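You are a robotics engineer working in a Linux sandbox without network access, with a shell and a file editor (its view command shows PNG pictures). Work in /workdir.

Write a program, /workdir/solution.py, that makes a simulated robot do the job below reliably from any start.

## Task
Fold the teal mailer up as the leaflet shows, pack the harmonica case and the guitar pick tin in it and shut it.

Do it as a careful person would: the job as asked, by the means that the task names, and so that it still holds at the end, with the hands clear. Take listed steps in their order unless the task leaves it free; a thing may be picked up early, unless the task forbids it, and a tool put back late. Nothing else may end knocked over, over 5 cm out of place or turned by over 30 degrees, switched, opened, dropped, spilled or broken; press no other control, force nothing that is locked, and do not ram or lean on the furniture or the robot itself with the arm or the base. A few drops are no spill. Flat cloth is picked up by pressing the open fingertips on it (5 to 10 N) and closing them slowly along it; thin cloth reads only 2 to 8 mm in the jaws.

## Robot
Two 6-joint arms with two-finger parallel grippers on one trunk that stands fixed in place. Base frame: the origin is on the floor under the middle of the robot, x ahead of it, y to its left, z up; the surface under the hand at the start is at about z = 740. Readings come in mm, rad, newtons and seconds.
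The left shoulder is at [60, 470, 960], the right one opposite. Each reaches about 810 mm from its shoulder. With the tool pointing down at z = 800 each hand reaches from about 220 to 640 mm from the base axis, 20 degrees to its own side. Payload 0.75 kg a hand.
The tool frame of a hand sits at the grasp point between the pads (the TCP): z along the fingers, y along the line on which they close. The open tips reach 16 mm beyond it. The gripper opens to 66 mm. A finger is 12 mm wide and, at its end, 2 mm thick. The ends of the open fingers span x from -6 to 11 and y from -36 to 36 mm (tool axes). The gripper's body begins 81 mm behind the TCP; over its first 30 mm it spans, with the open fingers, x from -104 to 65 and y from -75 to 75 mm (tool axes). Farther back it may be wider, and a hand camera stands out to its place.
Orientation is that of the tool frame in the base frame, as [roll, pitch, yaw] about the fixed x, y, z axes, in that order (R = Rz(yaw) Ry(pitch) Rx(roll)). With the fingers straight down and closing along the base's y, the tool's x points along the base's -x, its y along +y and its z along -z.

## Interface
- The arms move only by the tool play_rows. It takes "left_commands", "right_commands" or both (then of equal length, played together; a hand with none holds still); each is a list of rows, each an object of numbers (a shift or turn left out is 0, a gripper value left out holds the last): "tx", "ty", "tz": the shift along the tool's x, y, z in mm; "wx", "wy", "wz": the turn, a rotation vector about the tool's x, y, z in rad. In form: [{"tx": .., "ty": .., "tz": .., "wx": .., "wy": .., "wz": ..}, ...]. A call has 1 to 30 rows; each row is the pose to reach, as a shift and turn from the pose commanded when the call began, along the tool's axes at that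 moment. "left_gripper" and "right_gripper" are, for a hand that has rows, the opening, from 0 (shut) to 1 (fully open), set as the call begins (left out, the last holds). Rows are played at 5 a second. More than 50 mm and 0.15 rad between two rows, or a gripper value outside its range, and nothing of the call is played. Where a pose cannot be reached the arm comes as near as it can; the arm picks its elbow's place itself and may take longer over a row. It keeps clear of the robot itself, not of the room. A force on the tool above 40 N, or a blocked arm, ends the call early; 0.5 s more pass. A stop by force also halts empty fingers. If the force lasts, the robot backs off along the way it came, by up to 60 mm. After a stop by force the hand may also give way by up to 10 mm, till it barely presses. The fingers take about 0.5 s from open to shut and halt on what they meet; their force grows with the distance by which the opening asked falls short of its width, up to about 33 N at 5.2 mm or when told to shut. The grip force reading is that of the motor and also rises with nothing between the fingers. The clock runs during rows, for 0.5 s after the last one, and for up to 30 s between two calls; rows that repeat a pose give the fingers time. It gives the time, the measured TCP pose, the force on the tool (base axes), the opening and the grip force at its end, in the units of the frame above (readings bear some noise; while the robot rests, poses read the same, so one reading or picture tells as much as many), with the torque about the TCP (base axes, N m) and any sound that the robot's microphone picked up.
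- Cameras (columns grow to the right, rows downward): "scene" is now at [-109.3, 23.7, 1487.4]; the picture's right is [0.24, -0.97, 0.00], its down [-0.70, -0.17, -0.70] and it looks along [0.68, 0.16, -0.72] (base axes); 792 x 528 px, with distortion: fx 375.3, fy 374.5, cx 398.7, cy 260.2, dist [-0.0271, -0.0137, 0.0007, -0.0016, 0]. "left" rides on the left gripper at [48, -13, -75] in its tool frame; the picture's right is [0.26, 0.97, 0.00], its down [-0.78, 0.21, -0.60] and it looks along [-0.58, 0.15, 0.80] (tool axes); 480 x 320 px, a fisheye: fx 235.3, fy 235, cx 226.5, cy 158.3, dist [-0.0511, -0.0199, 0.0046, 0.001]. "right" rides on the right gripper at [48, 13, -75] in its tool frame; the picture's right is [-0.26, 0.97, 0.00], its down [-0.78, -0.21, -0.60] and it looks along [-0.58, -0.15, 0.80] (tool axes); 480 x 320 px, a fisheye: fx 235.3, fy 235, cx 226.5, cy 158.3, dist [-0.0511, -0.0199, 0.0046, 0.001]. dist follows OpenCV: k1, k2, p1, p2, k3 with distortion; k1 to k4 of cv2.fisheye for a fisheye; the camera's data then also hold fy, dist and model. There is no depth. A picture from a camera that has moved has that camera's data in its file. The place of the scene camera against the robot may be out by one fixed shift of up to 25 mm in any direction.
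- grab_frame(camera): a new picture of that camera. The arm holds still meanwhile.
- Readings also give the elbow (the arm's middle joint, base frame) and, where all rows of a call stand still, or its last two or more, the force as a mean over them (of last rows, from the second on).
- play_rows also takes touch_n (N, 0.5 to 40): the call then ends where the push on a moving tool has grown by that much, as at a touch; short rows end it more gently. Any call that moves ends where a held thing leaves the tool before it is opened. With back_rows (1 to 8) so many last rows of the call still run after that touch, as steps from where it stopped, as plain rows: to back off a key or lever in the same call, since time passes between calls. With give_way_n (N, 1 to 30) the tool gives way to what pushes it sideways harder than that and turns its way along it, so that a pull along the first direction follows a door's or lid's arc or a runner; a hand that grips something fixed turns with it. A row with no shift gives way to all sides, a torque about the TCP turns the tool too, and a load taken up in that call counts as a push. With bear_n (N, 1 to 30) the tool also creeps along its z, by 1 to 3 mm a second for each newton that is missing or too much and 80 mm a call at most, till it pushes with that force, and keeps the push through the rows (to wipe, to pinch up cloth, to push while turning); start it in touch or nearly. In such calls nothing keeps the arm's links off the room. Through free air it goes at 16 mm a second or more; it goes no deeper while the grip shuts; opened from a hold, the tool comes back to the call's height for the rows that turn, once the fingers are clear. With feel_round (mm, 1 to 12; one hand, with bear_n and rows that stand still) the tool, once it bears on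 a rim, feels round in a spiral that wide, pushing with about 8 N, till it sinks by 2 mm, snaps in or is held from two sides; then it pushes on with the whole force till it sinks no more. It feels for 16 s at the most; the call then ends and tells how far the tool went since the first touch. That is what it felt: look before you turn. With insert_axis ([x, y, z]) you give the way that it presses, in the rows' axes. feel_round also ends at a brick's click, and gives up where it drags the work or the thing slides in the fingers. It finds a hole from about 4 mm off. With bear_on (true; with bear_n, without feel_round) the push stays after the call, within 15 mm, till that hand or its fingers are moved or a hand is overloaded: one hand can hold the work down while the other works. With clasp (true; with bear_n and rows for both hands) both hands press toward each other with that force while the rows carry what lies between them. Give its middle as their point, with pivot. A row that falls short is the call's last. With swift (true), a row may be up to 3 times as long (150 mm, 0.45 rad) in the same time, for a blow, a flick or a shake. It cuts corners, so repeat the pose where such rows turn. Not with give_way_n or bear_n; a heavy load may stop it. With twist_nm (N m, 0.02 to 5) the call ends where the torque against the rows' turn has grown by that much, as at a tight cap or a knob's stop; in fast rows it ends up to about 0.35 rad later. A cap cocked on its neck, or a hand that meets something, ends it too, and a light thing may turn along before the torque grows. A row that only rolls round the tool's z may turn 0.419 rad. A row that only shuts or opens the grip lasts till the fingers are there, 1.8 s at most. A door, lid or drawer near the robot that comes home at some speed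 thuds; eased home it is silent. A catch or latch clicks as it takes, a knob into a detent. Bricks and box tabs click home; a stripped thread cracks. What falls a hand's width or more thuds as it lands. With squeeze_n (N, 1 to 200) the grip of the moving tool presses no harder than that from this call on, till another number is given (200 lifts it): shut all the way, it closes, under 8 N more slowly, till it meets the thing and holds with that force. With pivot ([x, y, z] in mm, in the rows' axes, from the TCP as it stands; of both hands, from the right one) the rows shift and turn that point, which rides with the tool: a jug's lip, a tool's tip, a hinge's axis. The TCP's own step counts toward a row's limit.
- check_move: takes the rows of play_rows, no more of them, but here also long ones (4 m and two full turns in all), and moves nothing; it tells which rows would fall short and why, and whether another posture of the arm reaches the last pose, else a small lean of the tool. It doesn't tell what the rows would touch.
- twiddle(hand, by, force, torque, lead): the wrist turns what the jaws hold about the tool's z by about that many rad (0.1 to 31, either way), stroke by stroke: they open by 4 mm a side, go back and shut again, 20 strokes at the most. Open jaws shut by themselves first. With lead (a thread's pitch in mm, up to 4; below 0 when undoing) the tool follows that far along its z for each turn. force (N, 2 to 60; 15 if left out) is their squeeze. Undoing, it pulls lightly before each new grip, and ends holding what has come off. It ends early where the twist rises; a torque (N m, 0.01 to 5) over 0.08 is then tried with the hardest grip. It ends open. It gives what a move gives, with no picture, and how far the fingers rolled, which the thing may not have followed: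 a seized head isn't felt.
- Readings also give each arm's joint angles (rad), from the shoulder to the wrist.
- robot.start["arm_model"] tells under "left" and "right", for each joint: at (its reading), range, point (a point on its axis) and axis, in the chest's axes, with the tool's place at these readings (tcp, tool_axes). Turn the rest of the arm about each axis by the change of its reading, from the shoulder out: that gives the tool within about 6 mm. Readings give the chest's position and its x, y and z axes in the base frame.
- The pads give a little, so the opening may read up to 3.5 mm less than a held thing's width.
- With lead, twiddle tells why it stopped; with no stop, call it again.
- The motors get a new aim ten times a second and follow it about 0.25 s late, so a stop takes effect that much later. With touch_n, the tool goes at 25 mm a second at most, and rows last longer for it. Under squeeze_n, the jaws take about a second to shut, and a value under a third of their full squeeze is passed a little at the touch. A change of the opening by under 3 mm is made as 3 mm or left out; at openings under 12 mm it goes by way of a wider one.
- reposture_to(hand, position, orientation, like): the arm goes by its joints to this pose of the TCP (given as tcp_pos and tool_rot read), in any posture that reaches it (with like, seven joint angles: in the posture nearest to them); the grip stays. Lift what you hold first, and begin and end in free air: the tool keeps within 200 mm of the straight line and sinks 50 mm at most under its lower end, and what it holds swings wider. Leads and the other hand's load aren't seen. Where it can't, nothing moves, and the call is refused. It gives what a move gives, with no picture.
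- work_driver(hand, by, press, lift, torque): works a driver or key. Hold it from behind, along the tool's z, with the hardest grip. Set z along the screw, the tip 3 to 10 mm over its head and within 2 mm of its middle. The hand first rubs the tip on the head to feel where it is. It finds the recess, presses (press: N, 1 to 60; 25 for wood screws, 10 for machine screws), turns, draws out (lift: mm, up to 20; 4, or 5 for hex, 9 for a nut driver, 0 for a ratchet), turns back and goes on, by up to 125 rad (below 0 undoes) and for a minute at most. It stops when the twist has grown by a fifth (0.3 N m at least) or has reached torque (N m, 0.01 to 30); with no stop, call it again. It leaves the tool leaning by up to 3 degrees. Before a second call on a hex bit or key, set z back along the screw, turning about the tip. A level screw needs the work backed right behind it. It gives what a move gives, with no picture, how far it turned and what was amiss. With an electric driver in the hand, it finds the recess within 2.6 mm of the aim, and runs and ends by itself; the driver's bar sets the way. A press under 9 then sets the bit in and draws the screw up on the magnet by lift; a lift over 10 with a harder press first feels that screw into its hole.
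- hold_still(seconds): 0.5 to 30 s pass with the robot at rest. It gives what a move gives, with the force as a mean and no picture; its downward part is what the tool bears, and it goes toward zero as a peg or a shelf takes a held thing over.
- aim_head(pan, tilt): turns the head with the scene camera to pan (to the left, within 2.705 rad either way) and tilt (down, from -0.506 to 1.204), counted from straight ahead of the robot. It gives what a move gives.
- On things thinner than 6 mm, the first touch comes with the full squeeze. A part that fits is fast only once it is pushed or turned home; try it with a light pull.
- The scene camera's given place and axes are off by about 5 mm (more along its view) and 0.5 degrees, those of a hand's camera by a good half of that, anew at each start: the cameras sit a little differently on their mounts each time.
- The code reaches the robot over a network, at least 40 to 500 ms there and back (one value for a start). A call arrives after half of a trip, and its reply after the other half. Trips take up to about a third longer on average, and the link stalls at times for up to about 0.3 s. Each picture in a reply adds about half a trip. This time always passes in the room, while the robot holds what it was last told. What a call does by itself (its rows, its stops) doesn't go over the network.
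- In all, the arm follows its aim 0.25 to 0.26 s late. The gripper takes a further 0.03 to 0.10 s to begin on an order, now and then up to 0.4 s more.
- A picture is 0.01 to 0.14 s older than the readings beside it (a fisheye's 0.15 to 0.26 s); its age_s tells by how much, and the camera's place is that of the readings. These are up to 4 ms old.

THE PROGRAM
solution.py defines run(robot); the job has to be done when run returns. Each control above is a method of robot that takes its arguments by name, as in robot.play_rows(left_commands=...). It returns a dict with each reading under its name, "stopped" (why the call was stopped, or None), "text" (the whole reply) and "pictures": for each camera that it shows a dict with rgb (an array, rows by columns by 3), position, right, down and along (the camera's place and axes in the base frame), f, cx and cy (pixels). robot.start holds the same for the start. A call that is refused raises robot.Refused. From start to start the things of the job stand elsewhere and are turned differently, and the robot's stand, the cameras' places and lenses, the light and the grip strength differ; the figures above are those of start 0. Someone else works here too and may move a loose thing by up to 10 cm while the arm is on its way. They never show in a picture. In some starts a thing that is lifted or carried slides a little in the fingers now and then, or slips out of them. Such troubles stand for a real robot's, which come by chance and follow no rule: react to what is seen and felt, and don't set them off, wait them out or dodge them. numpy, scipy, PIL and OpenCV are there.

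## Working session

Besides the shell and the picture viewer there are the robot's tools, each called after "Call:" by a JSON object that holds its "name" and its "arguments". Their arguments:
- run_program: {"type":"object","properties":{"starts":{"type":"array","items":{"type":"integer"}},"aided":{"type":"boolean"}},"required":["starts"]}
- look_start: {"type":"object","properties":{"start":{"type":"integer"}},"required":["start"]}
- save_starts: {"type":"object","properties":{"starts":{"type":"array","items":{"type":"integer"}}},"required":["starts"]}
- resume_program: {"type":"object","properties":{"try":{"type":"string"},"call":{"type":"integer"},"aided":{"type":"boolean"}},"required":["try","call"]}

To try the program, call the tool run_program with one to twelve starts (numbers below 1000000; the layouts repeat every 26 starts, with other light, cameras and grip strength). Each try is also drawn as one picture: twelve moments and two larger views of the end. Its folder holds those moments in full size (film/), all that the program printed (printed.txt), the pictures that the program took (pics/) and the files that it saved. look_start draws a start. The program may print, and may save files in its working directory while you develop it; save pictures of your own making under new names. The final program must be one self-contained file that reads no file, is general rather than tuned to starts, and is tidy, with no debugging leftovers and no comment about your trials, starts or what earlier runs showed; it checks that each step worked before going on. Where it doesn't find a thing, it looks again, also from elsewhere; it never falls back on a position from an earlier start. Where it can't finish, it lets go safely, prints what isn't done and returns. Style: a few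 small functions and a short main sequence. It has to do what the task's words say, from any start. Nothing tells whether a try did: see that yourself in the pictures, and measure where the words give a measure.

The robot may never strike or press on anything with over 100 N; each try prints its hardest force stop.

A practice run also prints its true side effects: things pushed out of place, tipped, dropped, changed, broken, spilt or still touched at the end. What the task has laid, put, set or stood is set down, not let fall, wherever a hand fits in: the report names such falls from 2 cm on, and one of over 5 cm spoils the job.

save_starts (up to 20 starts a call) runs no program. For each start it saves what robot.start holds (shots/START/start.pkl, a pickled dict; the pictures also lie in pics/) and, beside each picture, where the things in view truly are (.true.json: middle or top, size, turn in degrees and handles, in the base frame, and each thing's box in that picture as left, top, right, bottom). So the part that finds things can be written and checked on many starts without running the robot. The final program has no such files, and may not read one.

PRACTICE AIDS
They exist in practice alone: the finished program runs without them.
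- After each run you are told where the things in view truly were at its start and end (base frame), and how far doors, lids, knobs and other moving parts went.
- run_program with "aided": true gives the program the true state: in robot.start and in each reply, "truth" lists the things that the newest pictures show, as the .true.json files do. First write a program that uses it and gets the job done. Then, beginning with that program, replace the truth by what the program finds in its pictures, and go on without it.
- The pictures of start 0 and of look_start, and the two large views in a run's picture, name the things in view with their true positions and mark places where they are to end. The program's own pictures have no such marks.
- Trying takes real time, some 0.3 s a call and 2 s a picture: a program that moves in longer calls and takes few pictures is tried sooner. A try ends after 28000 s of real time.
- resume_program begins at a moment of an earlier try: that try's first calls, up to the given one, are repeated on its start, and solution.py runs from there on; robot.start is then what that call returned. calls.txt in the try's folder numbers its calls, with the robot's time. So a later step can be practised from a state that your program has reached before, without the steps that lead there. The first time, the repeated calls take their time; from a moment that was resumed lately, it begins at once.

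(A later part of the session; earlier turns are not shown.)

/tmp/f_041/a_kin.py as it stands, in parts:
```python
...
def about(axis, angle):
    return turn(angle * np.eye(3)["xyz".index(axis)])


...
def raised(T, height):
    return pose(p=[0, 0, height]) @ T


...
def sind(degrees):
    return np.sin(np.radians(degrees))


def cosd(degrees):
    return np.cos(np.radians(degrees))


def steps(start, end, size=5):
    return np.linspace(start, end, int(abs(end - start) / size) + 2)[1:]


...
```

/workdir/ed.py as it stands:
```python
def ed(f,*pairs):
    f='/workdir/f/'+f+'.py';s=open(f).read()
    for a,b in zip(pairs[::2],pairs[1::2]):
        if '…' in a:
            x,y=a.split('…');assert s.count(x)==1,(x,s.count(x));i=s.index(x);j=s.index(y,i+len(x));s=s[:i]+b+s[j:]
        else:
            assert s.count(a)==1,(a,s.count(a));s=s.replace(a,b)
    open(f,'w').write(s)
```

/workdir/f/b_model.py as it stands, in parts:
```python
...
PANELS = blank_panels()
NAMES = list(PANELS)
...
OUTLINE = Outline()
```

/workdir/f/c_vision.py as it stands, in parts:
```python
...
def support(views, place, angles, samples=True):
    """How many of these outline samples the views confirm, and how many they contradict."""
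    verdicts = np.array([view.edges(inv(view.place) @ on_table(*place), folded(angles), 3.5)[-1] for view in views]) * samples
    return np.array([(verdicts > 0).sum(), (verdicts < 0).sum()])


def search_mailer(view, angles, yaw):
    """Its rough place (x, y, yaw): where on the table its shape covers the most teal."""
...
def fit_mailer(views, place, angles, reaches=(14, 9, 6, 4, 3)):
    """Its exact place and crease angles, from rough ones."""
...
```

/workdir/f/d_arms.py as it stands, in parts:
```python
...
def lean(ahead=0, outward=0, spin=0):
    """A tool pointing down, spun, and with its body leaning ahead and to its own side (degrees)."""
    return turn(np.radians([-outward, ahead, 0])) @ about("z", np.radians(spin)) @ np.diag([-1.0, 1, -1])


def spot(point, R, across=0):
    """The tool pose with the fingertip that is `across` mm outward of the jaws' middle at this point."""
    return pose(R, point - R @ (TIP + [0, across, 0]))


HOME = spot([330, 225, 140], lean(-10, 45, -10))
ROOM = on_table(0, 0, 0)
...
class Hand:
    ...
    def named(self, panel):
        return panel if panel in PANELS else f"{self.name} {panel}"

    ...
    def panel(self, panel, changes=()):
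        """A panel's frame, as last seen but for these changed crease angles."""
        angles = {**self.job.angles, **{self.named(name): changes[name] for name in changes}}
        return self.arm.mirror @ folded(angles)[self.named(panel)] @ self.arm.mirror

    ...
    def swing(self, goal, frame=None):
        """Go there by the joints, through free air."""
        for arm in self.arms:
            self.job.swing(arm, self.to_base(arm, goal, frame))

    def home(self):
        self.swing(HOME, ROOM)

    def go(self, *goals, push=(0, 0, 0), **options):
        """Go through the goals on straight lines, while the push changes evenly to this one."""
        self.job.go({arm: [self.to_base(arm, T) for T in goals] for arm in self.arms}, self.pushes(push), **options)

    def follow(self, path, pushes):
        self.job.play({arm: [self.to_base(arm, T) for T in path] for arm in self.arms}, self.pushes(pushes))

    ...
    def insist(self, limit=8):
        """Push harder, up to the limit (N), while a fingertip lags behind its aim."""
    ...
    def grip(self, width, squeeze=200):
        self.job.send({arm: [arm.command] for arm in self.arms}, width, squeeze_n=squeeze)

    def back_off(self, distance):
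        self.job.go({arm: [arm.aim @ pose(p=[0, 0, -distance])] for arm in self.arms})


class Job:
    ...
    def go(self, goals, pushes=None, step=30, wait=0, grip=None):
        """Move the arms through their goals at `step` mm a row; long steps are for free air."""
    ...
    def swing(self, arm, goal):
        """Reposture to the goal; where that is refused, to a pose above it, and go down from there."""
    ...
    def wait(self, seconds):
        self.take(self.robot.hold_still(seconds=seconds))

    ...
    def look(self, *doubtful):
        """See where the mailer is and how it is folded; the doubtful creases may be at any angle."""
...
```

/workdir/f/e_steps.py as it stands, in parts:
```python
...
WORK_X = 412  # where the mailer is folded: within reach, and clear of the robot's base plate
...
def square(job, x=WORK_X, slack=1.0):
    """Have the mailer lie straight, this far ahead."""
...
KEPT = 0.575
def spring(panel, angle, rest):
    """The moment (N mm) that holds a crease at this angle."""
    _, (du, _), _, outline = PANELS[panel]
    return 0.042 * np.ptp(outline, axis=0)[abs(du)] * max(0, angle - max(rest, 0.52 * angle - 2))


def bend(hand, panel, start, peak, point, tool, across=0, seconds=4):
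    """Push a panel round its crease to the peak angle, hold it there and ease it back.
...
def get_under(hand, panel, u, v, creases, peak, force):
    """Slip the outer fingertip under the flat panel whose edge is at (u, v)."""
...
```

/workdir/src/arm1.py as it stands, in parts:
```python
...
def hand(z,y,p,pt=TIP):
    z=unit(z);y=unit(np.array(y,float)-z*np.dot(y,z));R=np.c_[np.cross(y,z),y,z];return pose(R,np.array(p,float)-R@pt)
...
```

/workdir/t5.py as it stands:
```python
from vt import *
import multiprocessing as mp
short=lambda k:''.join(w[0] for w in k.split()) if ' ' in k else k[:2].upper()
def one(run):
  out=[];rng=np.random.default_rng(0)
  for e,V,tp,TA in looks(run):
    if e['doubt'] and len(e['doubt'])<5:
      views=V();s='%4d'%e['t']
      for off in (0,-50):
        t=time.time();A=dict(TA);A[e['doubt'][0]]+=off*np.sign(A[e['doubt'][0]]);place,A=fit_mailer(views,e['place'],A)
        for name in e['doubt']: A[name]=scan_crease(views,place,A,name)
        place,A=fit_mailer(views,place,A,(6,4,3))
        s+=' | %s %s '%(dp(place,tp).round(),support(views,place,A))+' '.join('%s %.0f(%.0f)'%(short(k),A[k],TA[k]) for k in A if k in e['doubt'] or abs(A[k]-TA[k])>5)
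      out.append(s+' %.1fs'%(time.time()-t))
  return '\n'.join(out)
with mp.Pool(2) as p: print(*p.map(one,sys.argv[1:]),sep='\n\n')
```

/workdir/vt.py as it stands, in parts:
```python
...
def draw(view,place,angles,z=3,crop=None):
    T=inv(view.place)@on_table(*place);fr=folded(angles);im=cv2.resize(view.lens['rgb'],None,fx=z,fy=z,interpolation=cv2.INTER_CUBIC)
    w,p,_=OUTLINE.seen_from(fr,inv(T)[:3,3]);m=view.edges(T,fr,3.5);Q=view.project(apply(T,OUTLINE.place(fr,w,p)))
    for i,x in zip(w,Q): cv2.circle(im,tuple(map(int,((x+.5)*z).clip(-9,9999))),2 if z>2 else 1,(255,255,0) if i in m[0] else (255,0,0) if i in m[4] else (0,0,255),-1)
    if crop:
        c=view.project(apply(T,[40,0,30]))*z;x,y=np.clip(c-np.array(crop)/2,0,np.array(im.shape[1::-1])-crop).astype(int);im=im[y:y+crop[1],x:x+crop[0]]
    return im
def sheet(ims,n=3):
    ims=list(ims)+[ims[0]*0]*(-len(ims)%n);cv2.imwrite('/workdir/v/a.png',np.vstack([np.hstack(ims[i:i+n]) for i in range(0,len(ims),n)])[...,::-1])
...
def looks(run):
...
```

```bash
cd /workdir; ./rep 042 | cut -c1-140; ./rep 042_start1 "raise the" | tail -22 | cut -c1-140
```

```text
== 042_start1 t=494
 132 fold back wall         319 5 -5 e-2,2,-0 | lbe 5 BA 30  
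  !! 132 MISHAP fold the back wall: Mishap('the back stands at 30 degrees')
 175 fold back wall         406 5 -2 e-2,2,0 | BA 34  
 203 fold back wall         406 5 -2 e-2,2,0 | rbe -43 lbe -43 LI -50 BA 87  
 256 fold front wall        408 5 -2 e-1,2,0 | lfe 4 FR 40  
 295 fold front wall        411 4 -2 e-1,1,0 | lfe -32 FR 90 rfe -32  
 338 fold left back ear     409 5 -1 e-1,2,0 | lbe 100 LI -41 BA 82  
 367 fold left front ear    409 5 -1 e-1,2,0 | lfe 99 FR 79  
 410 fold right back ear    408 2 -3 e-1,2,0 | rbe 99 BA 79  
 440 fold right front ear   408 2 -3 e-1,2,0 | FR 76 rfe 99  
 473 raise right side       408 4 -3 e-1,4,0 | ri 20 rt 8 ro 50 | SEEN lfe 106(99) ri 7(20) rt 27(8) 
 487 raise left side        408 4 -3 e-41,-156,4 | ri 75 rt -0 ro -0 LI -44 | SEEN ri 7(75) rt 27(-0) ro 45(-0) lfe 106(98) LOST
  !! 487 MISHAP raise the left side: Mishap("the mailer isn't seen as expected")
 494 raise left side        408 4 -3 e96,64,-15 | ri 17 ro 14 | SEEN rt 27(2) ro 45(14) LOST
 494 raise left side        408 4 -3 e96,64,-15 |  | SEEN rt 27(2) ro 45(14) LOST
== 042_start15 t=550
 184 fold back wall         418 -2 -2 e-2,-2,-1 | lbe 5 BA 31  
  !! 200 MISHAP fold the back wall: Mishap("the left hand can't reach [583.  74. 811.]")
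  !! 226 MISHAP fold the back wall: Mishap("the left hand can't reach [583.  75. 812.]")
 275 fold back wall         423 4 -3 e-1,-2,-1 | lbe -43 BA 87 LI -50 rbe -43  
 323 fold front wall        423 3 -2 e-2,-2,-1 | lfe 4 FR 40  
 358 fold front wall        432 2 -4 e0,-3,-0 | lfe -37 FR 92 BA 84 rfe -37  
 413 fold left back ear     414 -0 -0 e-0,-2,-1 | lbe 100 BA 81 LI -42  
 443 fold left front ear    440 -26 -18 e-1,-5,-0 | lfe 4 | SEEN lfe 102(4) 
 467 fold right back ear    412 10 -7 e0,-2,-1 | lfe -2 | SEEN lfe 102(-2) rfe -7(-37) 
 483 fold right back ear    413 1 -1 e0,-2,-0 | rbe -40 | SEEN lfe 102(-2) rfe -0(-37) 
 490 fold right back ear    415 -1 -1 e-0,-2,-0 | FR 83 LI -45 | SEEN lfe 104(-2) rfe -0(-37) 
 521 fold right back ear    413 -2 -3 e0,-2,-1 | LI -42 rbe 99 | SEEN lfe 108(-2) rfe 0(-37) 
 550 fold right front ear   415 -1 -3 e1,-1,-2 | rfe -22 | SEEN lfe 109(-2) 
  !! 550 MISHAP fold the right front ear: Mishap('the right front ear stands at -22 degrees')
== 042_start3 t=303
 116 fold back wall         364 -2 3 e6,4,0 |   
 163 fold back wall         366 0 2 e5,4,0 | lbe 4 BA 28  
  !! 163 MISHAP fold the back wall: Mishap('the back stands at 28 degrees')
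 243 fold back wall         410 3 0 e6,4,0 | lbe 7 | SEEN lbe 1(7) 
  !! 243 MISHAP fold the back wall: Mishap('the back stands at 28 degrees')
 303 fold back wall         413 5 -0 e6,4,1 |  | SEEN lbe 1(8) 
  !! 303 MISHAP fold the back wall: Mishap('the back stands at 28 degrees')
== 042_start7 t=608
 178 fold back wall         366 -1 -1 e-1,1,1 | lbe 4 BA 30  
 209 fold back wall         410 3 -1 e-0,1,0 | BA 33  
 237 fold back wall         410 3 -0 e-0,1,1 | lbe -43 BA 87 LI -50 rbe -43  
 288 fold front wall        413 5 -1 e-1,1,0 | lfe 5 FR 39  
 326 fold front wall        423 6 -3 e1,0,0 | rfe -36 lfe -36 FR 92 BA 84  
 369 fold left back ear     422 8 -1 e1,1,1 | lbe 100 LI -41  
 402 fold left front ear    440 -7 -14 e1,0,0 | lfe 2  
  !! 402 MISHAP fold the left front ear: Mishap('the left front ear stands at -1 degrees')
 431 fold left front ear    427 3 -7 e-0,1,-0 | lfe -6 FR 80  
 456 fold left front ear    421 2 -2 e0,1,-0 | BA 81  
 485 fold left front ear    421 2 -2 e0,1,1 | lfe 99  
 527 fold right back ear    422 -2 -4 e-0,2,0 | BA 79 rbe 100 | SEEN lfe 105(99) rbe 93(100) 
 556 fold right front ear   423 -2 -3 e-0,2,-0 | rfe 99 FR 75 | SEEN lfe 105(99) rbe 92(100) 
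 587 raise right side       423 -1 -3 e-0,3,-0 | ri 8 ro 50 | SEEN lfe 106(99) rbe 91(100) 
 601 raise left side        423 -1 -3 e-46,-154,5 | ri 75 ro -0 LI -44 | SEEN ri 7(75) rt 22(0) ro 47(-0) rbe 91(100) lfe 106(98) LOST
  !! 601 MISHAP raise the left side: Mishap("the mailer isn't seen as expected")
 608 raise left side        423 -1 -3 e109,57,-15 | ri 17 ro 14 | SEEN rt 22(2) ro 47(14) rbe 91(100) LOST
 608 raise left side        423 -1 -3 e109,57,-15 |  | SEEN rt 22(2) ro 47(14) rbe 91(100) LOST
   470 raise_side:14   r -1,134,80 lag 1,0,1 F -0,-1,2 w66.0
   471 raise_side:15   r -0,197,115 lag 0,-1,-1 F 2,-1,-3 w66.0
   473 raise_side:16   r -66,230,140 lag -1,0,-0 F 3,-1,-2 w66.0
           [ 1. -2. -0.]  ri 20 rt 8 ro 50
 473 raise right side       408 4 -3 e-1,4,0 |  | SEEN lfe 106(99) ri 7(20) rt 27(8) 
   475 steady:2        l 2,13,4 lag 0,2,0 F -4,4,5 w0.0
   477 steady:2        l -23,31,102 lag 0,0,-3 F 4,-4,-2 w0.0
   479 steady:2        l -88,216,141 lag -1,0,-1 F 3,-0,-1 w0.0
   482 steady:2        r -1,16,99 lag 1,-1,1 F -2,5,0 w66.0
   483 steady:2        r -1,15,99 lag 1,-0,1 F -2,2,1 w1.9
   485 steady:2        r 3,10,31 lag -3,5,-19 F -6,9,22 w1.9
   486 steady:2        r 6,6,31 lag -6,9,-29 F -8,12,27 w1.9
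   487 steady:2        r 6,7,30 lag 0,-1,0 F 1,1,24 w1.9
           [ 41. 156.  -4.]  ri 75 rt -0 ro -0 LI -44
 487 raise left side        408 4 -3 e-41,-156,4 |  | SEEN ri 7(75) rt 27(-0) ro 45(-0) lfe 106(98) LOST
  !! 487 MISHAP raise the left side: Mishap("the mailer isn't seen as expected")
   490                 r 6,6,31 lag -0,0,-0 F -1,0,9 w1.9
   491                 r -22,27,121 lag 1,-0,4 F 3,-4,-2 w1.9
   494                 r -65,233,139 lag -1,0,1 F 4,-2,-1 w1.9
           [-96. -64.  15.] tilt 16 ri 17 ro 14
 494 raise left side        408 4 -3 e96,64,-15 |  | SEEN rt 27(2) ro 45(14) LOST
 494 raise left side        408 4 -3 e96,64,-15 |  | SEEN rt 27(2) ro 45(14) LOST
```

```bash
cd /workdir && ./rep 042_start1 "fold the left" "fold the right front" | grep -v steady | cut -c1-100; ./rep 042_start15 "fold the left front" | cut -c1-100 | head -12
```

```text
== 042_start1 t=494
  !! 132 MISHAP fold the back wall: Mishap('the back stands at 30 degrees')
           [ 1. -1. -0.]  
 308 fold left back ear     411 4 -2 e-1,1,-0 |   
   311 fold_ear:14     l 108,173,42 lag 1,-3,2 F -5,1,2 w0.0
   313 fold_ear:15     l 108,109,23 lag 0,2,-0 F -5,1,2 w0.0
   314 fold_ear:16     l 82,122,24 lag -7,-4,-3 F 7,2,-2 w0.0
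   316 fold_ear:17     l 79,120,22 lag -4,-2,-1 F 4,-0,-3 w49.6
   318 fold_ear:19     l 38,87,23 lag 4,4,0 F 1,1,-2 w49.9
   319 fold_ear:20     l 41,87,24 lag 2,5,-1 F 1,1,-4 w49.9
   321 fold_ear:20     l 44,90,24 lag -1,2,-1 F 0,1,-2 w49.9
   322 fold_ear:21     l 37,69,23 lag 4,6,-0 F -3,2,2 w49.9
   323 fold_ear:22     l 39,70,23 lag 1,5,1 F -4,3,4 w36.0
   325 fold_ear:23     l 40,55,25 lag -1,-0,-0 F -3,4,2 w36.0
   326 fold_ear:25     l 44,55,24 lag 2,-0,2 F -4,1,3 w26.0
   328 fold_ear:25     l 49,56,24 lag 2,-1,3 F -4,2,2 w14.3
   332 fold_ear:26     l 49,56,23 lag 5,-0,4 F -1,2,0 w5.9
   334 fold_ear:28     l 50,56,24 lag 4,0,4 F 1,-1,-4 w22.0
   336 fold_ear:29     l 56,157,43 lag -1,-2,2 F 4,-1,-4 w22.0
   338 fold_ear:30     l -88,217,141 lag -2,-0,-1 F 4,-1,-2 w22.0
           [-1. -1.  1.]  lbe 100 LI -41 BA 82
 338 fold left back ear     409 5 -1 e-1,2,0 |   
   343 fold_ear:14     l -98,169,47 lag -1,1,-1 F -0,-0,2 w22.0
   344 fold_ear:15     l -99,113,23 lag 1,-2,2 F -2,1,2 w0.0
   346 fold_ear:16     l -74,119,21 lag -1,-1,0 F -3,1,2 w0.0
   347 fold_ear:17     l -74,119,20 lag -1,-1,2 F -1,1,1 w49.9
   350 fold_ear:19     l -41,90,28 lag -1,2,-0 F -2,3,2 w49.9
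   351 fold_ear:21     l -43,70,29 lag 2,5,-1 F -2,2,3 w49.9
   352 fold_ear:22     l -43,70,29 lag 2,5,-1 F -2,3,3 w36.0
   354 fold_ear:23     l -41,52,28 lag 2,3,0 F -3,4,2 w36.0
   355 fold_ear:25     l -44,55,27 lag -1,0,0 F 3,-1,-3 w26.0
   356 fold_ear:25     l -49,55,28 lag -1,0,-0 F 3,-2,-4 w16.1
   360 fold_ear:26     l -54,54,28 lag 0,2,-1 F 4,-4,0 w6.5
   361 fold_ear:28     l -54,55,28 lag 1,1,-1 F 2,-1,-4 w22.6
   363 fold_ear:29     l -54,155,47 lag -0,-0,0 F 2,-1,-3 w22.6
   367 fold_ear:30     l -82,220,142 lag 0,0,-2 F 3,-1,-2 w22.6
           [ 1. -2. -0.]  lfe 99 FR 79
 367 fold left front ear    409 5 -1 e-1,2,0 |   
   415 fold_ear:14     r -107,169,37 lag -1,1,0 F 1,-0,1 w22.0
   417 fold_ear:15     r -104,111,15 lag 0,0,1 F -2,2,2 w0.0
   418 fold_ear:16     r -79,117,17 lag 1,1,1 F -2,1,2 w0.0
   420 fold_ear:17     r -77,118,17 lag -1,0,1 F -0,1,2 w49.6
   422 fold_ear:19     r -48,91,28 lag 0,1,1 F -1,3,1 w49.9
   424 fold_ear:21     r -48,72,30 lag 2,3,-0 F -1,4,3 w49.9
   425 fold_ear:22     r -48,72,30 lag 2,3,0 F -1,3,3 w36.0
   426 fold_ear:23     r -46,53,31 lag 2,2,-0 F -2,3,1 w36.0
   428 fold_ear:25     r -48,53,31 lag -2,2,-2 F 2,-2,-3 w26.0
   429 fold_ear:25     r -52,56,28 lag -3,-1,-0 F 3,-1,-1 w16.1
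   433 fold_ear:26     r -57,56,27 lag -1,0,-0 F 1,-2,-1 w6.5
   435 fold_ear:28     r -56,56,28 lag -2,0,-1 F 1,-1,-3 w22.6
   437 fold_ear:29     r -61,154,46 lag -1,1,0 F 1,-1,-4 w22.6
   440 fold_ear:30     r -66,230,141 lag 1,1,-1 F 3,-2,-3 w22.6
           [ 1. -2. -0.]  FR 76 rfe 99
 440 fold right front ear   408 2 -3 e-1,2,0 |   
  !! 487 MISHAP raise the left side: Mishap("the mailer isn't seen as expected")
== 042_start15 t=550
  !! 200 MISHAP fold the back wall: Mishap("the left hand can't reach [583.  74. 811.]")
  !! 226 MISHAP fold the back wall: Mishap("the left hand can't reach [583.  75. 812.]")
   417 fold_ear:14     l -100,167,50 lag -3,3,-1 F 0,-0,0 w22.2
   419 fold_ear:15     l -103,111,26 lag 1,0,1 F -1,1,2 w0.0
   420 fold_ear:16     l -73,118,22 lag -0,-0,0 F -3,1,2 w0.0
   421 fold_ear:17     l -74,118,22 lag -0,-0,1 F -4,2,2 w49.1
   423 fold_ear:19     l -41,97,24 lag 0,-5,3 F -6,8,4 w49.1
   424 fold_ear:20     l -42,93,24 lag 1,-1,3 F -6,9,3 w49.0
   426 fold_ear:20     l -42,93,25 lag 1,-1,3 F -9,13,3 w48.8
   427 fold_ear:21     l -32,89,25 lag -8,-14,3 F -9,19,9 w48.6
   428 fold_ear:22     l -26,89,25 lag -14,-14,2 F -2,12,4 w35.8
```

```bash
cd /workdir; cat > t6.py <<'E'
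from vt import *
ims=[]
for e,V,tp,TA in looks('042_start15'):
    if round(e['t']) in (443,483):
        views=V();print(e['before']['place'],e['place'],{k:round(v) for k,v in e['angles'].items() if abs(v)>3},support(views,e['place'],e['angles']),support(views,e['place'],TA))
        for name in 'left front ear','right front ear':
            print([round(support(views,e['place'],{**e['angles'],name:a},OUTLINE.cut&(OUTLINE.panel==NAMES.index(name)))@[1,-.5]) for a in range(-60,115,6)])
        for v in views[:2]: ims.append(draw(v,e['place'],e['angles'],3 if v.cam=='scene' else 2,(800,560)))
sheet(ims,2)
E
python3 t6.py
```

```text
[414.   -0.3  -0. ] [440.5 -25.7  -0.3] {'front': 91, 'back': 83, 'lid': -44, 'left back ear': 102, 'left front ear': 102, 'right back ear': -41, 'right front ear': -39} [444  61] [472  53]
[-9, -10, -10, -6, -6, 2, 4, 4, 6, 18, 18, 11, 11, 11, 6, 4, 3, 2, 0, -2, -2, -2, -2, -2, -2, -2, -2, -2, 0, -2]
[10, 15, 24, 24, 26, 26, 22, 16, 4, 6, 6, 6, 4, 2, -2, -2, -2, -6, 0, 3, 6, 8, 7, 2, 4, 3, 6, 4, 0, -4]
[412.   0.   0.] [413.1   1.3  -0. ] {'front': 82, 'back': 82, 'lid': -46, 'left back ear': 98, 'left front ear': 102, 'right back ear': -39} [761 173] [717 206]
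[-15, -16, -15, -12, -8, -4, 2, 3, 22, 31, 28, 12, 2, -6, -8, -10, -8, -10, -10, -10, -6, -8, -8, -5, -4, -1, 2, 4, 6, 8]
[-2, 5, 16, 36, 40, 40, 28, 20, 6, -2, -9, -6, -11, -12, -15, -15, -15, -12, -12, -11, -11, -10, -8, -8, -6, -4, 4, 6, 8, 8]
```

View /workdir/v/a.png

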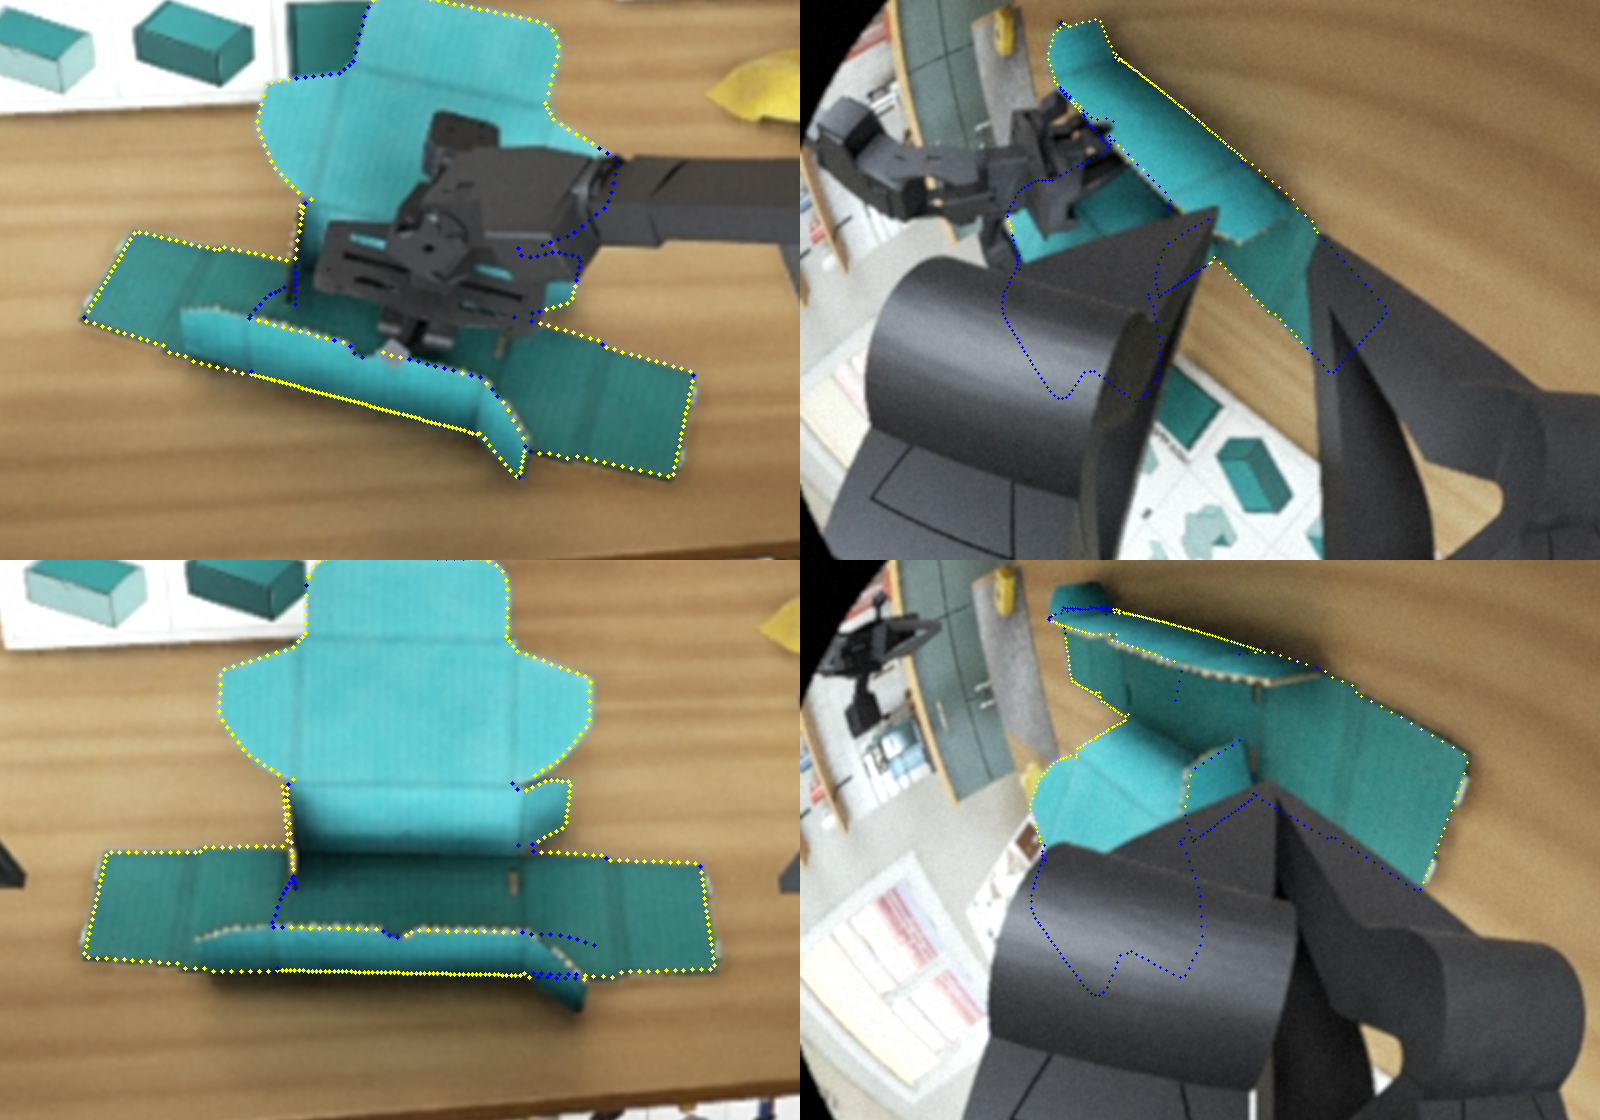

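```bash
cd /workdir && python3 - <<'E'
from ed import ed
ed('c_vision',
'''def scan_crease(…def fit_robot''','''def scan_crease(views, place, angles, name, doubtful):
    """The angle of one crease: the expected one, unless the views clearly support another."""
    panels = [index for index, panel in enumerate(NAMES) if name in (panel, PANELS[panel][0])]
    samples = OUTLINE.cut & np.isin(OUTLINE.panel, panels)
    if not doubtful and support(views, place, angles, samples) @ [1, -1] > -5:
        return angles[name]
    return max([angles[name], *range(-60, 115, 6)],
               key=lambda a: support(views, place, {**angles, name: a}, samples) @ [1, -0.5] - min(9, abs(a - angles[name]) / 3))


def track_mailer(views, place, angles, doubtful):
    """Its place and crease angles now, from the expected ones."""
    place, angles = fit_mailer(views, fit_mailer(views, place, angles, (22, 18, 14, 10, 7))[0], angles, (9, 6, 4, 3))
    for name in NAMES[1:]:
        angles[name] = scan_crease(views, place, angles, name, name in doubtful)
    return fit_mailer(views, place, angles, (6, 4, 3))


''','reaches=(14, 9, 6, 4, 3)','reaches')
ed('d_arms','''            place, angles = search_mailer(views[0]…            confirmed, contra''','''            place = search_mailer(views[0], self.angles, self.place[2]) if lost else self.place
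            place, angles = track_mailer(views, place, self.angles, doubtful)
''',
'''        self.swing(HOME, ROOM)
''','''        self.swing(HOME, ROOM)
        if min(arm.width for arm in self.arms) < 60:
            self.grip(66)
''',
'''        hand.swing(raised(T, max(40, 100 - point[2])))
        if hand.arm.width > 2:
            hand.grip(0)
''','''        hand.grip(0)
        hand.swing(raised(T, self.safe_height(name) - point[2]))
''',
'''            hand.back_off(100)
            hand.home()
''','''            hand.back_off(self.safe_height(hand.name) - self.held_at[2])
            hand.home()
''',
'''    def hold(self, name''','''    def safe_height(self, name):
        """The height above the mailer from which this hand clears its side on the way home."""
        return 190 if self.angles[name + " outer"] > 20 and self.angles[name + " inner"] < 60 else 110

    def hold(self, name''')
ed('e_steps',
'''def raise_wall(…def expect''','''def raise_wall(hand, wall, peak):
    """Lift the front or back wall off the table by way of its ear, and pinch the ear straight again."""
    def at(angle, width=66):
        M = hand.panel(wall, {wall: angle})
        point = [d * np.interp(angle, [4, 30], [100, 108]), np.interp(angle, [4, 20], [90, 72]), 0]
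        swivel = -d * np.interp(angle, [10, 45], [0, 29 - 9 * d])
        return M @ spot(point, about("z", np.radians(swivel)) @ lean(0, np.interp(angle, [4, 40, 60, 80], [58, 86, 86, 96])), width / 2)

    def push(angle):
        return hand.panel(wall, {wall: angle})[:3, 2] * spring(wall, angle, 0) / 54

    job, d, ear = hand.job, PANELS[wall][1][0], hand.named(wall + " ear")
    get_under(hand, ear, 88 * d, 134, [ear], 36, 6)
    hand.go(at(4), push=[0, -1.5, 1], step=7)
    angles = steps(4, peak - 12)
    hand.follow(list(map(at, angles)), list(map(push, angles)))
    for width in (44, 22, 0):
        hand.go(at(peak - width / 6, width), push=0.8 * push(peak), step=15, grip=width)
    job.angles.update({wall: KEPT * peak, ear: 3})
    job.wait(3)
    hand.grip(66)
    hand.go(*map(at, steps(peak - 30, KEPT * peak - 12)), step=15)
    hand.back_off(75)
    hand.home()
    job.look(wall, ear)


''',
'''job.hold("right", [33, 45, 3], lean(-18, 2))''','''job.hold("right", [31, 45, 3], lean(-18, 2), push=[-2, 0, -16])''',
'''bend(hand, "front", start, 153, point''','''bend(hand, "front", start, 146, point''',
'''    hand.follow([at(38 * cosd(a), 38 * sind(a), 50, a / 16) for a in angles], [push(a) for a in angles])
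    hand.insist()
…    hand.home()''','''    hand.follow([at(38 * cosd(a), 38 * sind(a), 50, min(7, a / 5)) for a in angles], [push(a) + [0, 0, 1.5] for a in angles])
    hand.insist()
    hand.go(at(-10, 40, 50), push=push(100), step=7)
    hand.grip(36)
    hand.go(at(-20, 35, 36), at(-30, 36, 36), push=push(135) * [0.3, 0.6, 0], step=7)
    for width in (26, 16):
        hand.go(at(-30, width - 2, width), step=9, grip=width)
    hand.go(at(-29, 5, 6, roll=0), step=9, wait=12, grip=0)
    job.angles[ear] = 100
    for width in (14, 22, 30, 38):
        hand.go(at(-29, width + 1, width), step=9, grip=width)
    hand.go(at(-15, 41, 40), at(20, 41, 40), at(70, 41, 40, 25), step=12)
''')
E
sed -i 's/place,A=fit_mailer(views,e\[.place.\],A)/place,A=track_mailer(views,e["before"]["place"],A,e["doubt"])/; /scan_crease/d; /(6,4,3)/d; s/for off in (0,-50)/for off in (-50,)/' t5.py; python3 t5.py 042_start15 042_start7
./build "" && PANELS=1 ALL=1 ONLY="fold the back,fold the front,raise,fold the side" python3 dry2.py 7 | cut -c1-200
```

```text
 184 | [-2. -2. -1.] [333  54] BA 30(31) FL 10(-0) lbe 7(5) 0.8s
 274 | [-1. -3. -0.] [367  33] lbe -44(-43) rbe -38(-43) 0.6s
 322 | [-2. -2. -1.] [333  58] FR 41(40) lfe 5(4) 0.5s
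 358 | [ 0. -3. -0.] [474  57] lfe -38(-37) rfe -36(-37) 0.6s
 412 | [-0. -2. -1.] [496  53] FL 10(-0) lbe 101(100) 0.7s
 442 | [-1. -4. -0.] [474  54] lfe -3(4) 0.4s
 521 | [-0. -2. -1.] [509  60] rbe 95(99) 0.8s
 549 | [ 1. -1. -2.] [505  65] rfe -21(-22) 0.4s

 177 | [-1.  1.  1.] [333  48] BA 30(30) lbe 6(4) 0.8s
 236 | [-1.  1.  1.] [347  27] lbe -45(-43) rbe -24(-43) 0.7s
 288 | [-1.  1.  0.] [338  44] FR 40(39) lfe 6(5) 0.5s
 325 | [0. 0. 0.] [464  47] lfe -35(-36) rfe -36(-36) 0.6s
 368 | [1. 1. 1.] [463  53] lbe 50(100) 0.4s
 401 | [ 1.  0. -0.] [491  51] lfe -1(2) 0.4s
 485 | [0. 1. 1.] [499  39] lfe 86(99) 0.6s
 527 | [-0.  2.  0.] [467  52] rbe 69(100) 0.6s
 555 | [-0.  2. -0.] [451  57] rfe 98(99) 0.4s
 587 | [-1.  3. -0.] [453  72] BA 85(79) ro 48(50) rt 15(0) ri 13(8) rw -18(0) 0.9s
[  2.4 -27.7   0.8]
The mailer is packed and shut.
== start 7 424 calls 4949 rows
   hands rail-d405: flick:17(24)
   l f+/l back ear: get_under:10(0) raise_wall:13(-1) raise_wall:21(-1) slide:19(-1)
   l table: get_under:10(5) raise_wall:13(4) raise_wall:15(2)
   l f+/back: raise_wall:20(-1) raise_wall:21(-1)
   l f+/lid: raise_wall:20(-1) raise_wall:21(-1) fold_back:22(-1)
   l f+/l wing: raise_wall:20(-1) raise_wall:21(-1) fold_back:22(-1) fold_back:23(-1) fold_back:31(-1)
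   l jump: get_under:8(-0.32) fold_sides:12(-0.33)
   l f+/l front ear: get_under:10(0) raise_wall:13(-1) raise_wall:21(-1)
   l f+/front: raise_wall:20(0) raise_wall:21(-1) fold_front:18(0) bend:13(-1) bend:16(-1)
   l f-/front: bend:13(0) bend:16(-1)
   l cam/front: bend:13(4)
   l cam/l front ear: bend:13(4)
   hands f+-rail: bend:13(25) bend:16(26)
   hands f--rail: bend:13(21) bend:16(21)
   l f-/l front ear: fold_sides:16(-1)
   r table: get_under:10(5)
   r f-/r front ear: fold_sides:16(-1)
   r f+/r inner: get_under:10(0) raise_side:14(-1) fold_sides:11(-1) fold_sides:12(-1) fold_sides:18(-1)
   l f+/l inner: get_under:10(0) raise_side:14(-1) fold_sides:11(-1) fold_sides:12(-1) fold_sides:18(-1)
   l f-/l inner: fold_sides:11(-1) fold_sides:18(-1)
   r f-/r inner: fold_sides:11(-1) fold_sides:18(-1)
   l f+/l outer: fold_sides:11(-1) fold_sides:12(-1) fold_sides:18(-1)
   l f+/l top: fold_sides:11(-1) fold_sides:12(-1) fold_sides:18(-1)
   r f+/r outer: fold_sides:11(-1) fold_sides:12(-1) fold_sides:18(-1)
   r f+/r top: fold_sides:11(-1) fold_sides:12(-1) fold_sides:18(-1)
   l cam/l inner: fold_sides:11(0) fold_sides:12(-1) fold_sides:18(-1)
   r cam/r inner: fold_sides:11(0) fold_sides:12(-1) fold_sides:18(-1)
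   l rail/l inner: fold_sides:12(-1) fold_sides:13(0) fold_sides:14(0) fold_sides:15(-1) fold_sides:16(-1) fold_sides:18(-1)
   r rail/r inner: fold_sides:12(-1) fold_sides:13(0) fold_sides:14(0) fold_sides:15(-1) fold_sides:16(-1) fold_sides:18(-1)
   r jump: fold_sides:12(-0.33)
```

```bash
cd /workdir && python3 - <<'E'
from ed import ed
ed('e_steps','''    square(job, slack=1.5)
    job.hold("right", [-25''','''    square(job, WORK_X - 4, slack=1.1)
    job.hold("right", [-25''')
E
./build "TRACE=('fold the side','fold the tuck','fold the left w','tuck','press');MISHAPS=3"
```

```text
(no output)
```

Call:
{"name": "run_program", "arguments": {"starts": [1,7,15], "aided": true}}

```text
start 1: the program ran to its end; ended at 852 s after 543 calls; force stops 0; side effects: guitar pick tin was let fall 3 cm into its place; picture: runs/043_start1/film.png
truly, at the start (base frame, mm): teal mailer middle [258.0, 12.0, 741.0], turned -107.0 degrees; harmonica case middle [332.0, 406.0, 751.0], turned 26.0 degrees; teal mailer inside top [262.0, 10.0, 743.0], turned -107.0 degrees; guitar pick tin middle [302.0, -288.0, 749.0], turned -73.0 degrees; teal mailer left wall top middle [303.0, 162.0, 741.0], turned to 0.0 degrees (shut 90.0, open 0.0); teal mailer left inner wall middle [313.0, 196.0, 741.0], turned to 0.0 degrees (shut 90.0, open 0.0); teal mailer left outer wall middle [293.0, 127.0, 741.0], turned to -0.0 degrees (shut 90.0, open 0.0); teal mailer right back ear middle [308.0, -117.0, 741.0], turned to 0.0 degrees (shut 90.0, open 0.0); teal mailer right outer wall middle [223.0, -104.0, 741.0], turned to -0.0 degrees (shut 90.0, open 0.0); teal mailer back wall middle [341.0, -13.0, 741.0], turned to -0.0 degrees (shut 90.0, open 0.0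); teal mailer right wall top middle [213.0, -139.0, 741.0], turned to 0.0 degrees (shut 90.0, open 0.0); teal mailer left back ear middle [371.0, 91.0, 741.0], turned to 0.0 degrees (shut 90.0, open 0.0); teal mailer left front ear middle [208.0, 140.0, 741.0], turned to -0.0 degrees (shut 90.0, open 0.0); teal mailer right lid wing middle [393.0, -134.0, 741.0], turned to 0.0 degrees (shut 90.0, open 0.0); teal mailer right inner wall middle [203.0, -172.0, 741.0], turned to 0.0 degrees (shut 90.0, open 0.0); teal mailer right front ear middle [145.0, -68.0, 741.0], turned to -0.0 degrees (shut 90.0, open 0.0)
truly, at the end (base frame, mm): teal mailer middle [432.0, -191.0, 741.0], turned -86.0 degrees; harmonica case middle [332.0, 406.0, 751.0], turned 26.0 degrees; teal mailer inside top [436.0, -191.0, 743.0], turned -86.0 degrees; guitar pick tin middle [443.0, -232.0, 752.0], turned 4.0 degrees; teal mailer front wall middle [374.0, -195.0, 773.0], turned to 82.6 degrees (shut 90.0, open 0.0); teal mailer right wall top middle [439.0, -276.0, 807.0], turned to 79.1 degrees (shut 90.0, open 0.0); teal mailer right inner wall middle [438.0, -272.0, 776.0], turned to 100.1 degrees (shut 90.0, open 0.0); teal mailer right outer wall middle [439.0, -279.0, 774.0], turned to 89.6 degrees (shut 90.0, open 0.0); teal mailer left front ear middle [392.0, -109.0, 775.0], turned to 89.5 degrees (shut 90.0, open 0.0); teal mailer left inner wall middle [425.0, -92.0, 807.0], turned to 63.7 degrees (shut 90.0, open 0.0); teal mailer right lid wing middle [520.0, -271.0, 859.0], turned to 67.6 degrees (shut 90.0, open 0.0); teal mailer back wall middle [489.0, -187.0, 774.0], turned to 85.8 degrees (shut 90.0, open 0.0); teal mailer lid middle [529.0, -184.0, 843.0], turned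 to -41.8 degrees (shut 90.0, open 0.0); teal mailer left back ear middle [458.0, -104.0, 774.0], turned to 89.5 degrees (shut 90.0, open 0.0); teal mailer left outer wall middle [424.0, -82.0, 766.0], turned to 49.6 degrees (shut 90.0, open 0.0); teal mailer left wall top middle [423.0, -61.0, 795.0], turned to 50.2 degrees (shut 90.0, open 0.0)
truly, parts that move: teal mailer left wall top turns from 90 (shut) to 0 (open) degrees: 0 at the start, 0 to 91.8 on the way, 50.2 at the end; teal mailer left inner wall turns from 90 (shut) to 0 (open) degrees: 0 at the start, 0 to 109.2 on the way, 63.7 at the end; teal mailer left outer wall turns from 90 (shut) to 0 (open) degrees: -0 at the start, -0 to 90.8 on the way, 49.6 at the end; teal mailer right back ear turns from 90 (shut) to 0 (open) degrees: 0 at the start, -76.8 to 172 on the way, 89.5 at the end; teal mailer right outer wall turns from 90 (shut) to 0 (open) degrees: -0 at the start, -0 to 90.6 on the way, 89.6 at the end; teal mailer back wall turns from 90 (shut) to 0 (open) degrees: -0 at the start, -0 to 160.7 on the way, 85.8 at the end; teal mailer right wall top turns from 90 (shut) to 0 (open) degrees: 0 at the start, 0 to 91.7 on the way, 79.1 at the end; teal mailer left back ear turns from 90 (shut) to 0 (open) degrees: 0 at the start, -76.8 to 172 on the way, 89.5 at the end
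fold the left wing: the left wing stands at -1 degrees
pack the pick tin: row 1 steps farther than a row can; nothing moved
pack the pick tin: the mailer isn't seen as expected
pack the pick tin: the mailer isn't seen as expected
Not done: pack the pick tin, push the pick tin forward, pack the harmonica case, tuck the wings in, tuck the flap in, press the lid shut

start 7: the program ran to its end; ended at 641 s after 411 calls; force stops 0; side effects: none; picture: runs/043_start7/film.png
truly, at the start (base frame, mm): teal mailer middle [370.0, 9.0, 741.0], turned -58.0 degrees; harmonica case middle [336.0, 350.0, 751.0], turned -66.0 degrees; teal mailer inside top [373.0, 11.0, 743.0], turned -58.0 degrees; guitar pick tin middle [345.0, -268.0, 749.0], turned -44.0 degrees; teal mailer left outer wall middle [306.0, 111.0, 741.0], turned to -0.0 degrees (shut 90.0, open 0.0); teal mailer left wall top middle [286.0, 142.0, 741.0], turned to 0.0 degrees (shut 90.0, open 0.0); teal mailer left back ear middle [384.0, 146.0, 741.0], turned to 0.0 degrees (shut 90.0, open 0.0); teal mailer left inner wall middle [268.0, 172.0, 741.0], turned to 0.0 degrees (shut 90.0, open 0.0); teal mailer right front ear middle [356.0, -128.0, 741.0], turned to -0.0 degrees (shut 90.0, open 0.0); teal mailer front wall middle [297.0, -37.0, 741.0], turned to 0.0 degrees (shut 90.0, open 0.0); teal mailer left front ear middle [240.0, 56.0, 741.0], turned to -0.0 degrees (shut 90.0, open 0.0); teal mailer right outer wall middle [434.0, -93.0, 741.0], turned to -0.0 degrees (shut 90.0, open 0.0); teal mailer left lid wing middle [461.0, 186.0, 741.0], turned to 0.0 degrees (shut 90.0, open 0.0); teal mailer right wall top middle [453.0, -124.0, 741.0], turned to 0.0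 degrees (shut 90.0, open 0.0); teal mailer back wall middle [443.0, 55.0, 741.0], turned to -0.0 degrees (shut 90.0, open 0.0); teal mailer right inner wall middle [472.0, -154.0, 741.0], turned to 0.0 degrees (shut 90.0, open 0.0)
truly, at the end (base frame, mm): harmonica case middle [337.0, 427.0, 751.0], turned -66.0 degrees; guitar pick tin middle [335.0, -427.0, 751.0], turned -45.0 degrees; teal mailer left wall top middle [385.0, 135.0, 817.0], turned to 45.7 degrees (shut 90.0, open 0.0); teal mailer right wall top middle [378.0, -125.0, 816.0], turned to 45.3 degrees (shut 90.0, open 0.0); teal mailer left outer wall middle [364.0, 115.0, 797.0], turned to 49.6 degrees (shut 90.0, open 0.0); teal mailer left front ear middle [346.0, 92.0, 829.0], turned to 88.2 degrees (shut 90.0, open 0.0); teal mailer left inner wall middle [396.0, 106.0, 828.0], turned to 59.6 degrees (shut 90.0, open 0.0); teal mailer right inner wall middle [391.0, -96.0, 828.0], turned to 60.0 degrees (shut 90.0, open 0.0); teal mailer right outer wall middle [359.0, -104.0, 797.0], turned to 49.1 degrees (shut 90.0, open 0.0); teal mailer right front ear middle [342.0, -80.0, 829.0], turned to 88.2 degrees (shut 90.0, open 0.0); teal mailer front wall middle [326.0, 7.0, 844.0], turned to 82.0 degrees (shut 90.0, open 0.0); teal mailer right lid wing middle [485.0, -98.0, 764.0], turned to 0.7 degrees (shut 90.0, open 0.0); teal mailer left lid wing middle [490.0, 104.0, 765.0], turned to 1.1 degrees (shut 90.0, open 0.0); teal mailer back wall middle [409.0, 5.0, 758.0], turned to 78.0 degrees (shut 90.0, open 0.0); teal mailer lid middle [487.0, 3.0, 764.0], turned to -43.8 degrees (shut 90.0, open 0.0); teal mailer tuck flap middle [567.0, 1.0, 747.0], turned to 0.5 degrees (shut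 90.0, open 0.0)
truly, parts that move: teal mailer left outer wall turns from 90 (shut) to 0 (open) degrees: -0 at the start, -0 to 91.7 on the way, 49.6 at the end; teal mailer left wall top turns from 90 (shut) to 0 (open) degrees: 0 at the start, 0 to 80.9 on the way, 45.7 at the end; teal mailer left back ear turns from 90 (shut) to 0 (open) degrees: 0 at the start, -77.4 to 172 on the way, 87.9 at the end; teal mailer left inner wall turns from 90 (shut) to 0 (open) degrees: 0 at the start, 0 to 109.4 on the way, 59.6 at the end; teal mailer right front ear turns from 90 (shut) to 0 (open) degrees: -0 at the start, -30.8 to 172 on the way, 88.2 at the end; teal mailer front wall turns from 90 (shut) to 0 (open) degrees: 0 at the start, 0 to 147.9 on the way, 82 at the end; teal mailer left front ear turns from 90 (shut) to 0 (open) degrees: -0 at the start, -30.7 to 172 on the way, 88.2 at the end; teal mailer right outer wall turns from 90 (shut) to 0 (open) degrees: -0 at the start, -0 to 91.5 on the way, 49.1 at the end
fold the side walls: the mailer isn't seen as expected
fold the side walls: the mailer isn't seen as expected
fold the side walls: the mailer isn't seen as expected
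Not done: fold the side walls, fold the tuck flap, fold the left wing, fold the right wing, pack the pick tin, push the pick tin forward, pack the harmonica case, tuck the wings in, tuck the flap in, press the lid shut

start 15: the program ran to its end; ended at 657 s after 462 calls; force stops 0; side effects: none; picture: runs/043_start15/film.png
truly, at the start (base frame, mm): teal mailer middle [433.0, 105.0, 741.0], turned -53.0 degrees; harmonica case middle [389.0, 384.0, 751.0], turned -47.0 degrees; teal mailer inside top [436.0, 107.0, 743.0], turned -53.0 degrees; guitar pick tin middle [487.0, -266.0, 749.0], turned -118.0 degrees; teal mailer left back ear middle [435.0, 243.0, 741.0], turned to 0.0 degrees (shut 90.0, open 0.0); teal mailer left outer wall middle [360.0, 201.0, 741.0], turned to -0.0 degrees (shut 90.0, open 0.0); teal mailer left wall top middle [338.0, 229.0, 741.0], turned to 0.0 degrees (shut 90.0, open 0.0); teal mailer left lid wing middle [509.0, 289.0, 741.0], turned to 0.0 degrees (shut 90.0, open 0.0); teal mailer left inner wall middle [317.0, 258.0, 741.0], turned to 0.0 degrees (shut 90.0, open 0.0); teal mailer back wall middle [502.0, 157.0, 741.0], turned to -0.0 degrees (shut 90.0, open 0.0); teal mailer lid middle [570.0, 208.0, 741.0], turned to -0.0 degrees (shut 90.0, open 0.0); teal mailer left front ear middle [300.0, 140.0, 741.0], turned to -0.0 degrees (shut 90.0, open 0.0); teal mailer front wall middle [365.0, 52.0, 741.0], turned to 0.0 degrees (shut 90.0, open 0.0); teal mailer tuck flap middle [634.0, 257.0, 741.0], turned to -0.0 degrees (shut 90.0, open 0.0); teal mailer right back ear middle [567.0, 69.0, 741.0], turned to 0.0 degrees (shut 90.0, open 0.0); teal mailer right front ear middle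 [431.0, -34.0, 741.0], turned to -0.0 degrees (shut 90.0, open 0.0)
truly, at the end (base frame, mm): teal mailer middle [309.0, -16.0, 779.0], turned -36.0 degrees; harmonica case middle [332.0, 429.0, 751.0], turned -47.0 degrees; teal mailer inside top [311.0, -13.0, 777.0], turned -36.0 degrees; guitar pick tin middle [341.0, -425.0, 751.0], turned -117.0 degrees; teal mailer left lid wing middle [311.0, 159.0, 767.0], turned to 0.8 degrees (shut 90.0, open 0.0); teal mailer left inner wall middle [257.0, 87.0, 832.0], turned to 58.2 degrees (shut 90.0, open 0.0); teal mailer right front ear middle [378.0, -66.0, 827.0], turned to 89.4 degrees (shut 90.0, open 0.0); teal mailer left wall top middle [227.0, 90.0, 818.0], turned to 36.8 degrees (shut 90.0, open 0.0); teal mailer tuck flap middle [439.0, 164.0, 748.0], turned to 0.4 degrees (shut 90.0, open 0.0); teal mailer lid middle [393.0, 100.0, 766.0], turned to -47.9 degrees (shut 90.0, open 0.0); teal mailer left back ear middle [269.0, 75.0, 778.0], turned to 88.1 degrees (shut 90.0, open 0.0); teal mailer right outer wall middle [408.0, -65.0, 797.0], turned to 51.8 degrees (shut 90.0, open 0.0); teal mailer front wall middle [298.0, -31.0, 843.0], turned to 82.8 degrees (shut 90.0, open 0.0); teal mailer right wall top middle [435.0, -60.0, 818.0], turned to 45.6 degrees (shut 90.0, open 0.0); teal mailer left outer wall middle [231.0, 62.0, 797.0], turned to 51.3 degrees (shut 90.0, open 0.0); teal mailer right inner wall middle [418.0, -33.0, 829.0], turned to 58.7 degrees (shut 90.0, open 0.0)
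truly, parts that move: teal mailer left back ear turns from 90 (shut) to 0 (open) degrees: 0 at the start, -77.6 to 172 on the way, 88.1 at the end; teal mailer left outer wall turns from 90 (shut) to 0 (open) degrees: -0 at the start, -0 to 90.8 on the way, 51.3 at the end; teal mailer left wall top turns from 90 (shut) to 0 (open) degrees: 0 at the start, 0 to 83.2 on the way, 36.8 at the end; teal mailer left lid wing turns from 90 (shut) to 0 (open) degrees: 0 at the start, -1.5 to 5.6 on the way, 0.8 at the end; teal mailer left inner wall turns from 90 (shut) to 0 (open) degrees: 0 at the start, 0 to 109.8 on the way, 58.2 at the end; teal mailer back wall turns from 90 (shut) to 0 (open) degrees: -0 at the start, -0 to 161 on the way, 79.6 at the end; teal mailer lid turns from 90 (shut) to 0 (open) degrees: -0 at the start, -86.4 to 1.9 on the way, -47.9 at the end; teal mailer left front ear turns from 90 (shut) to 0 (open) degrees: -0 at the start, -54.5 to 172 on the way, 88.3 at the end
raise the left side: the finger doesn't get under the left inner
fold the side walls: stopped (right hand): the arm was blocked; the commanded pose is now the measured one
fold the side walls: the mailer isn't seen as expected
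fold the side walls: the mailer isn't seen as expected
Not done: fold the side walls, fold the tuck flap, fold the left wing, fold the right wing, pack the pick tin, push the pick tin forward, pack the harmonica case, tuck the wings in, tuck the flap in, press the lid shut
```

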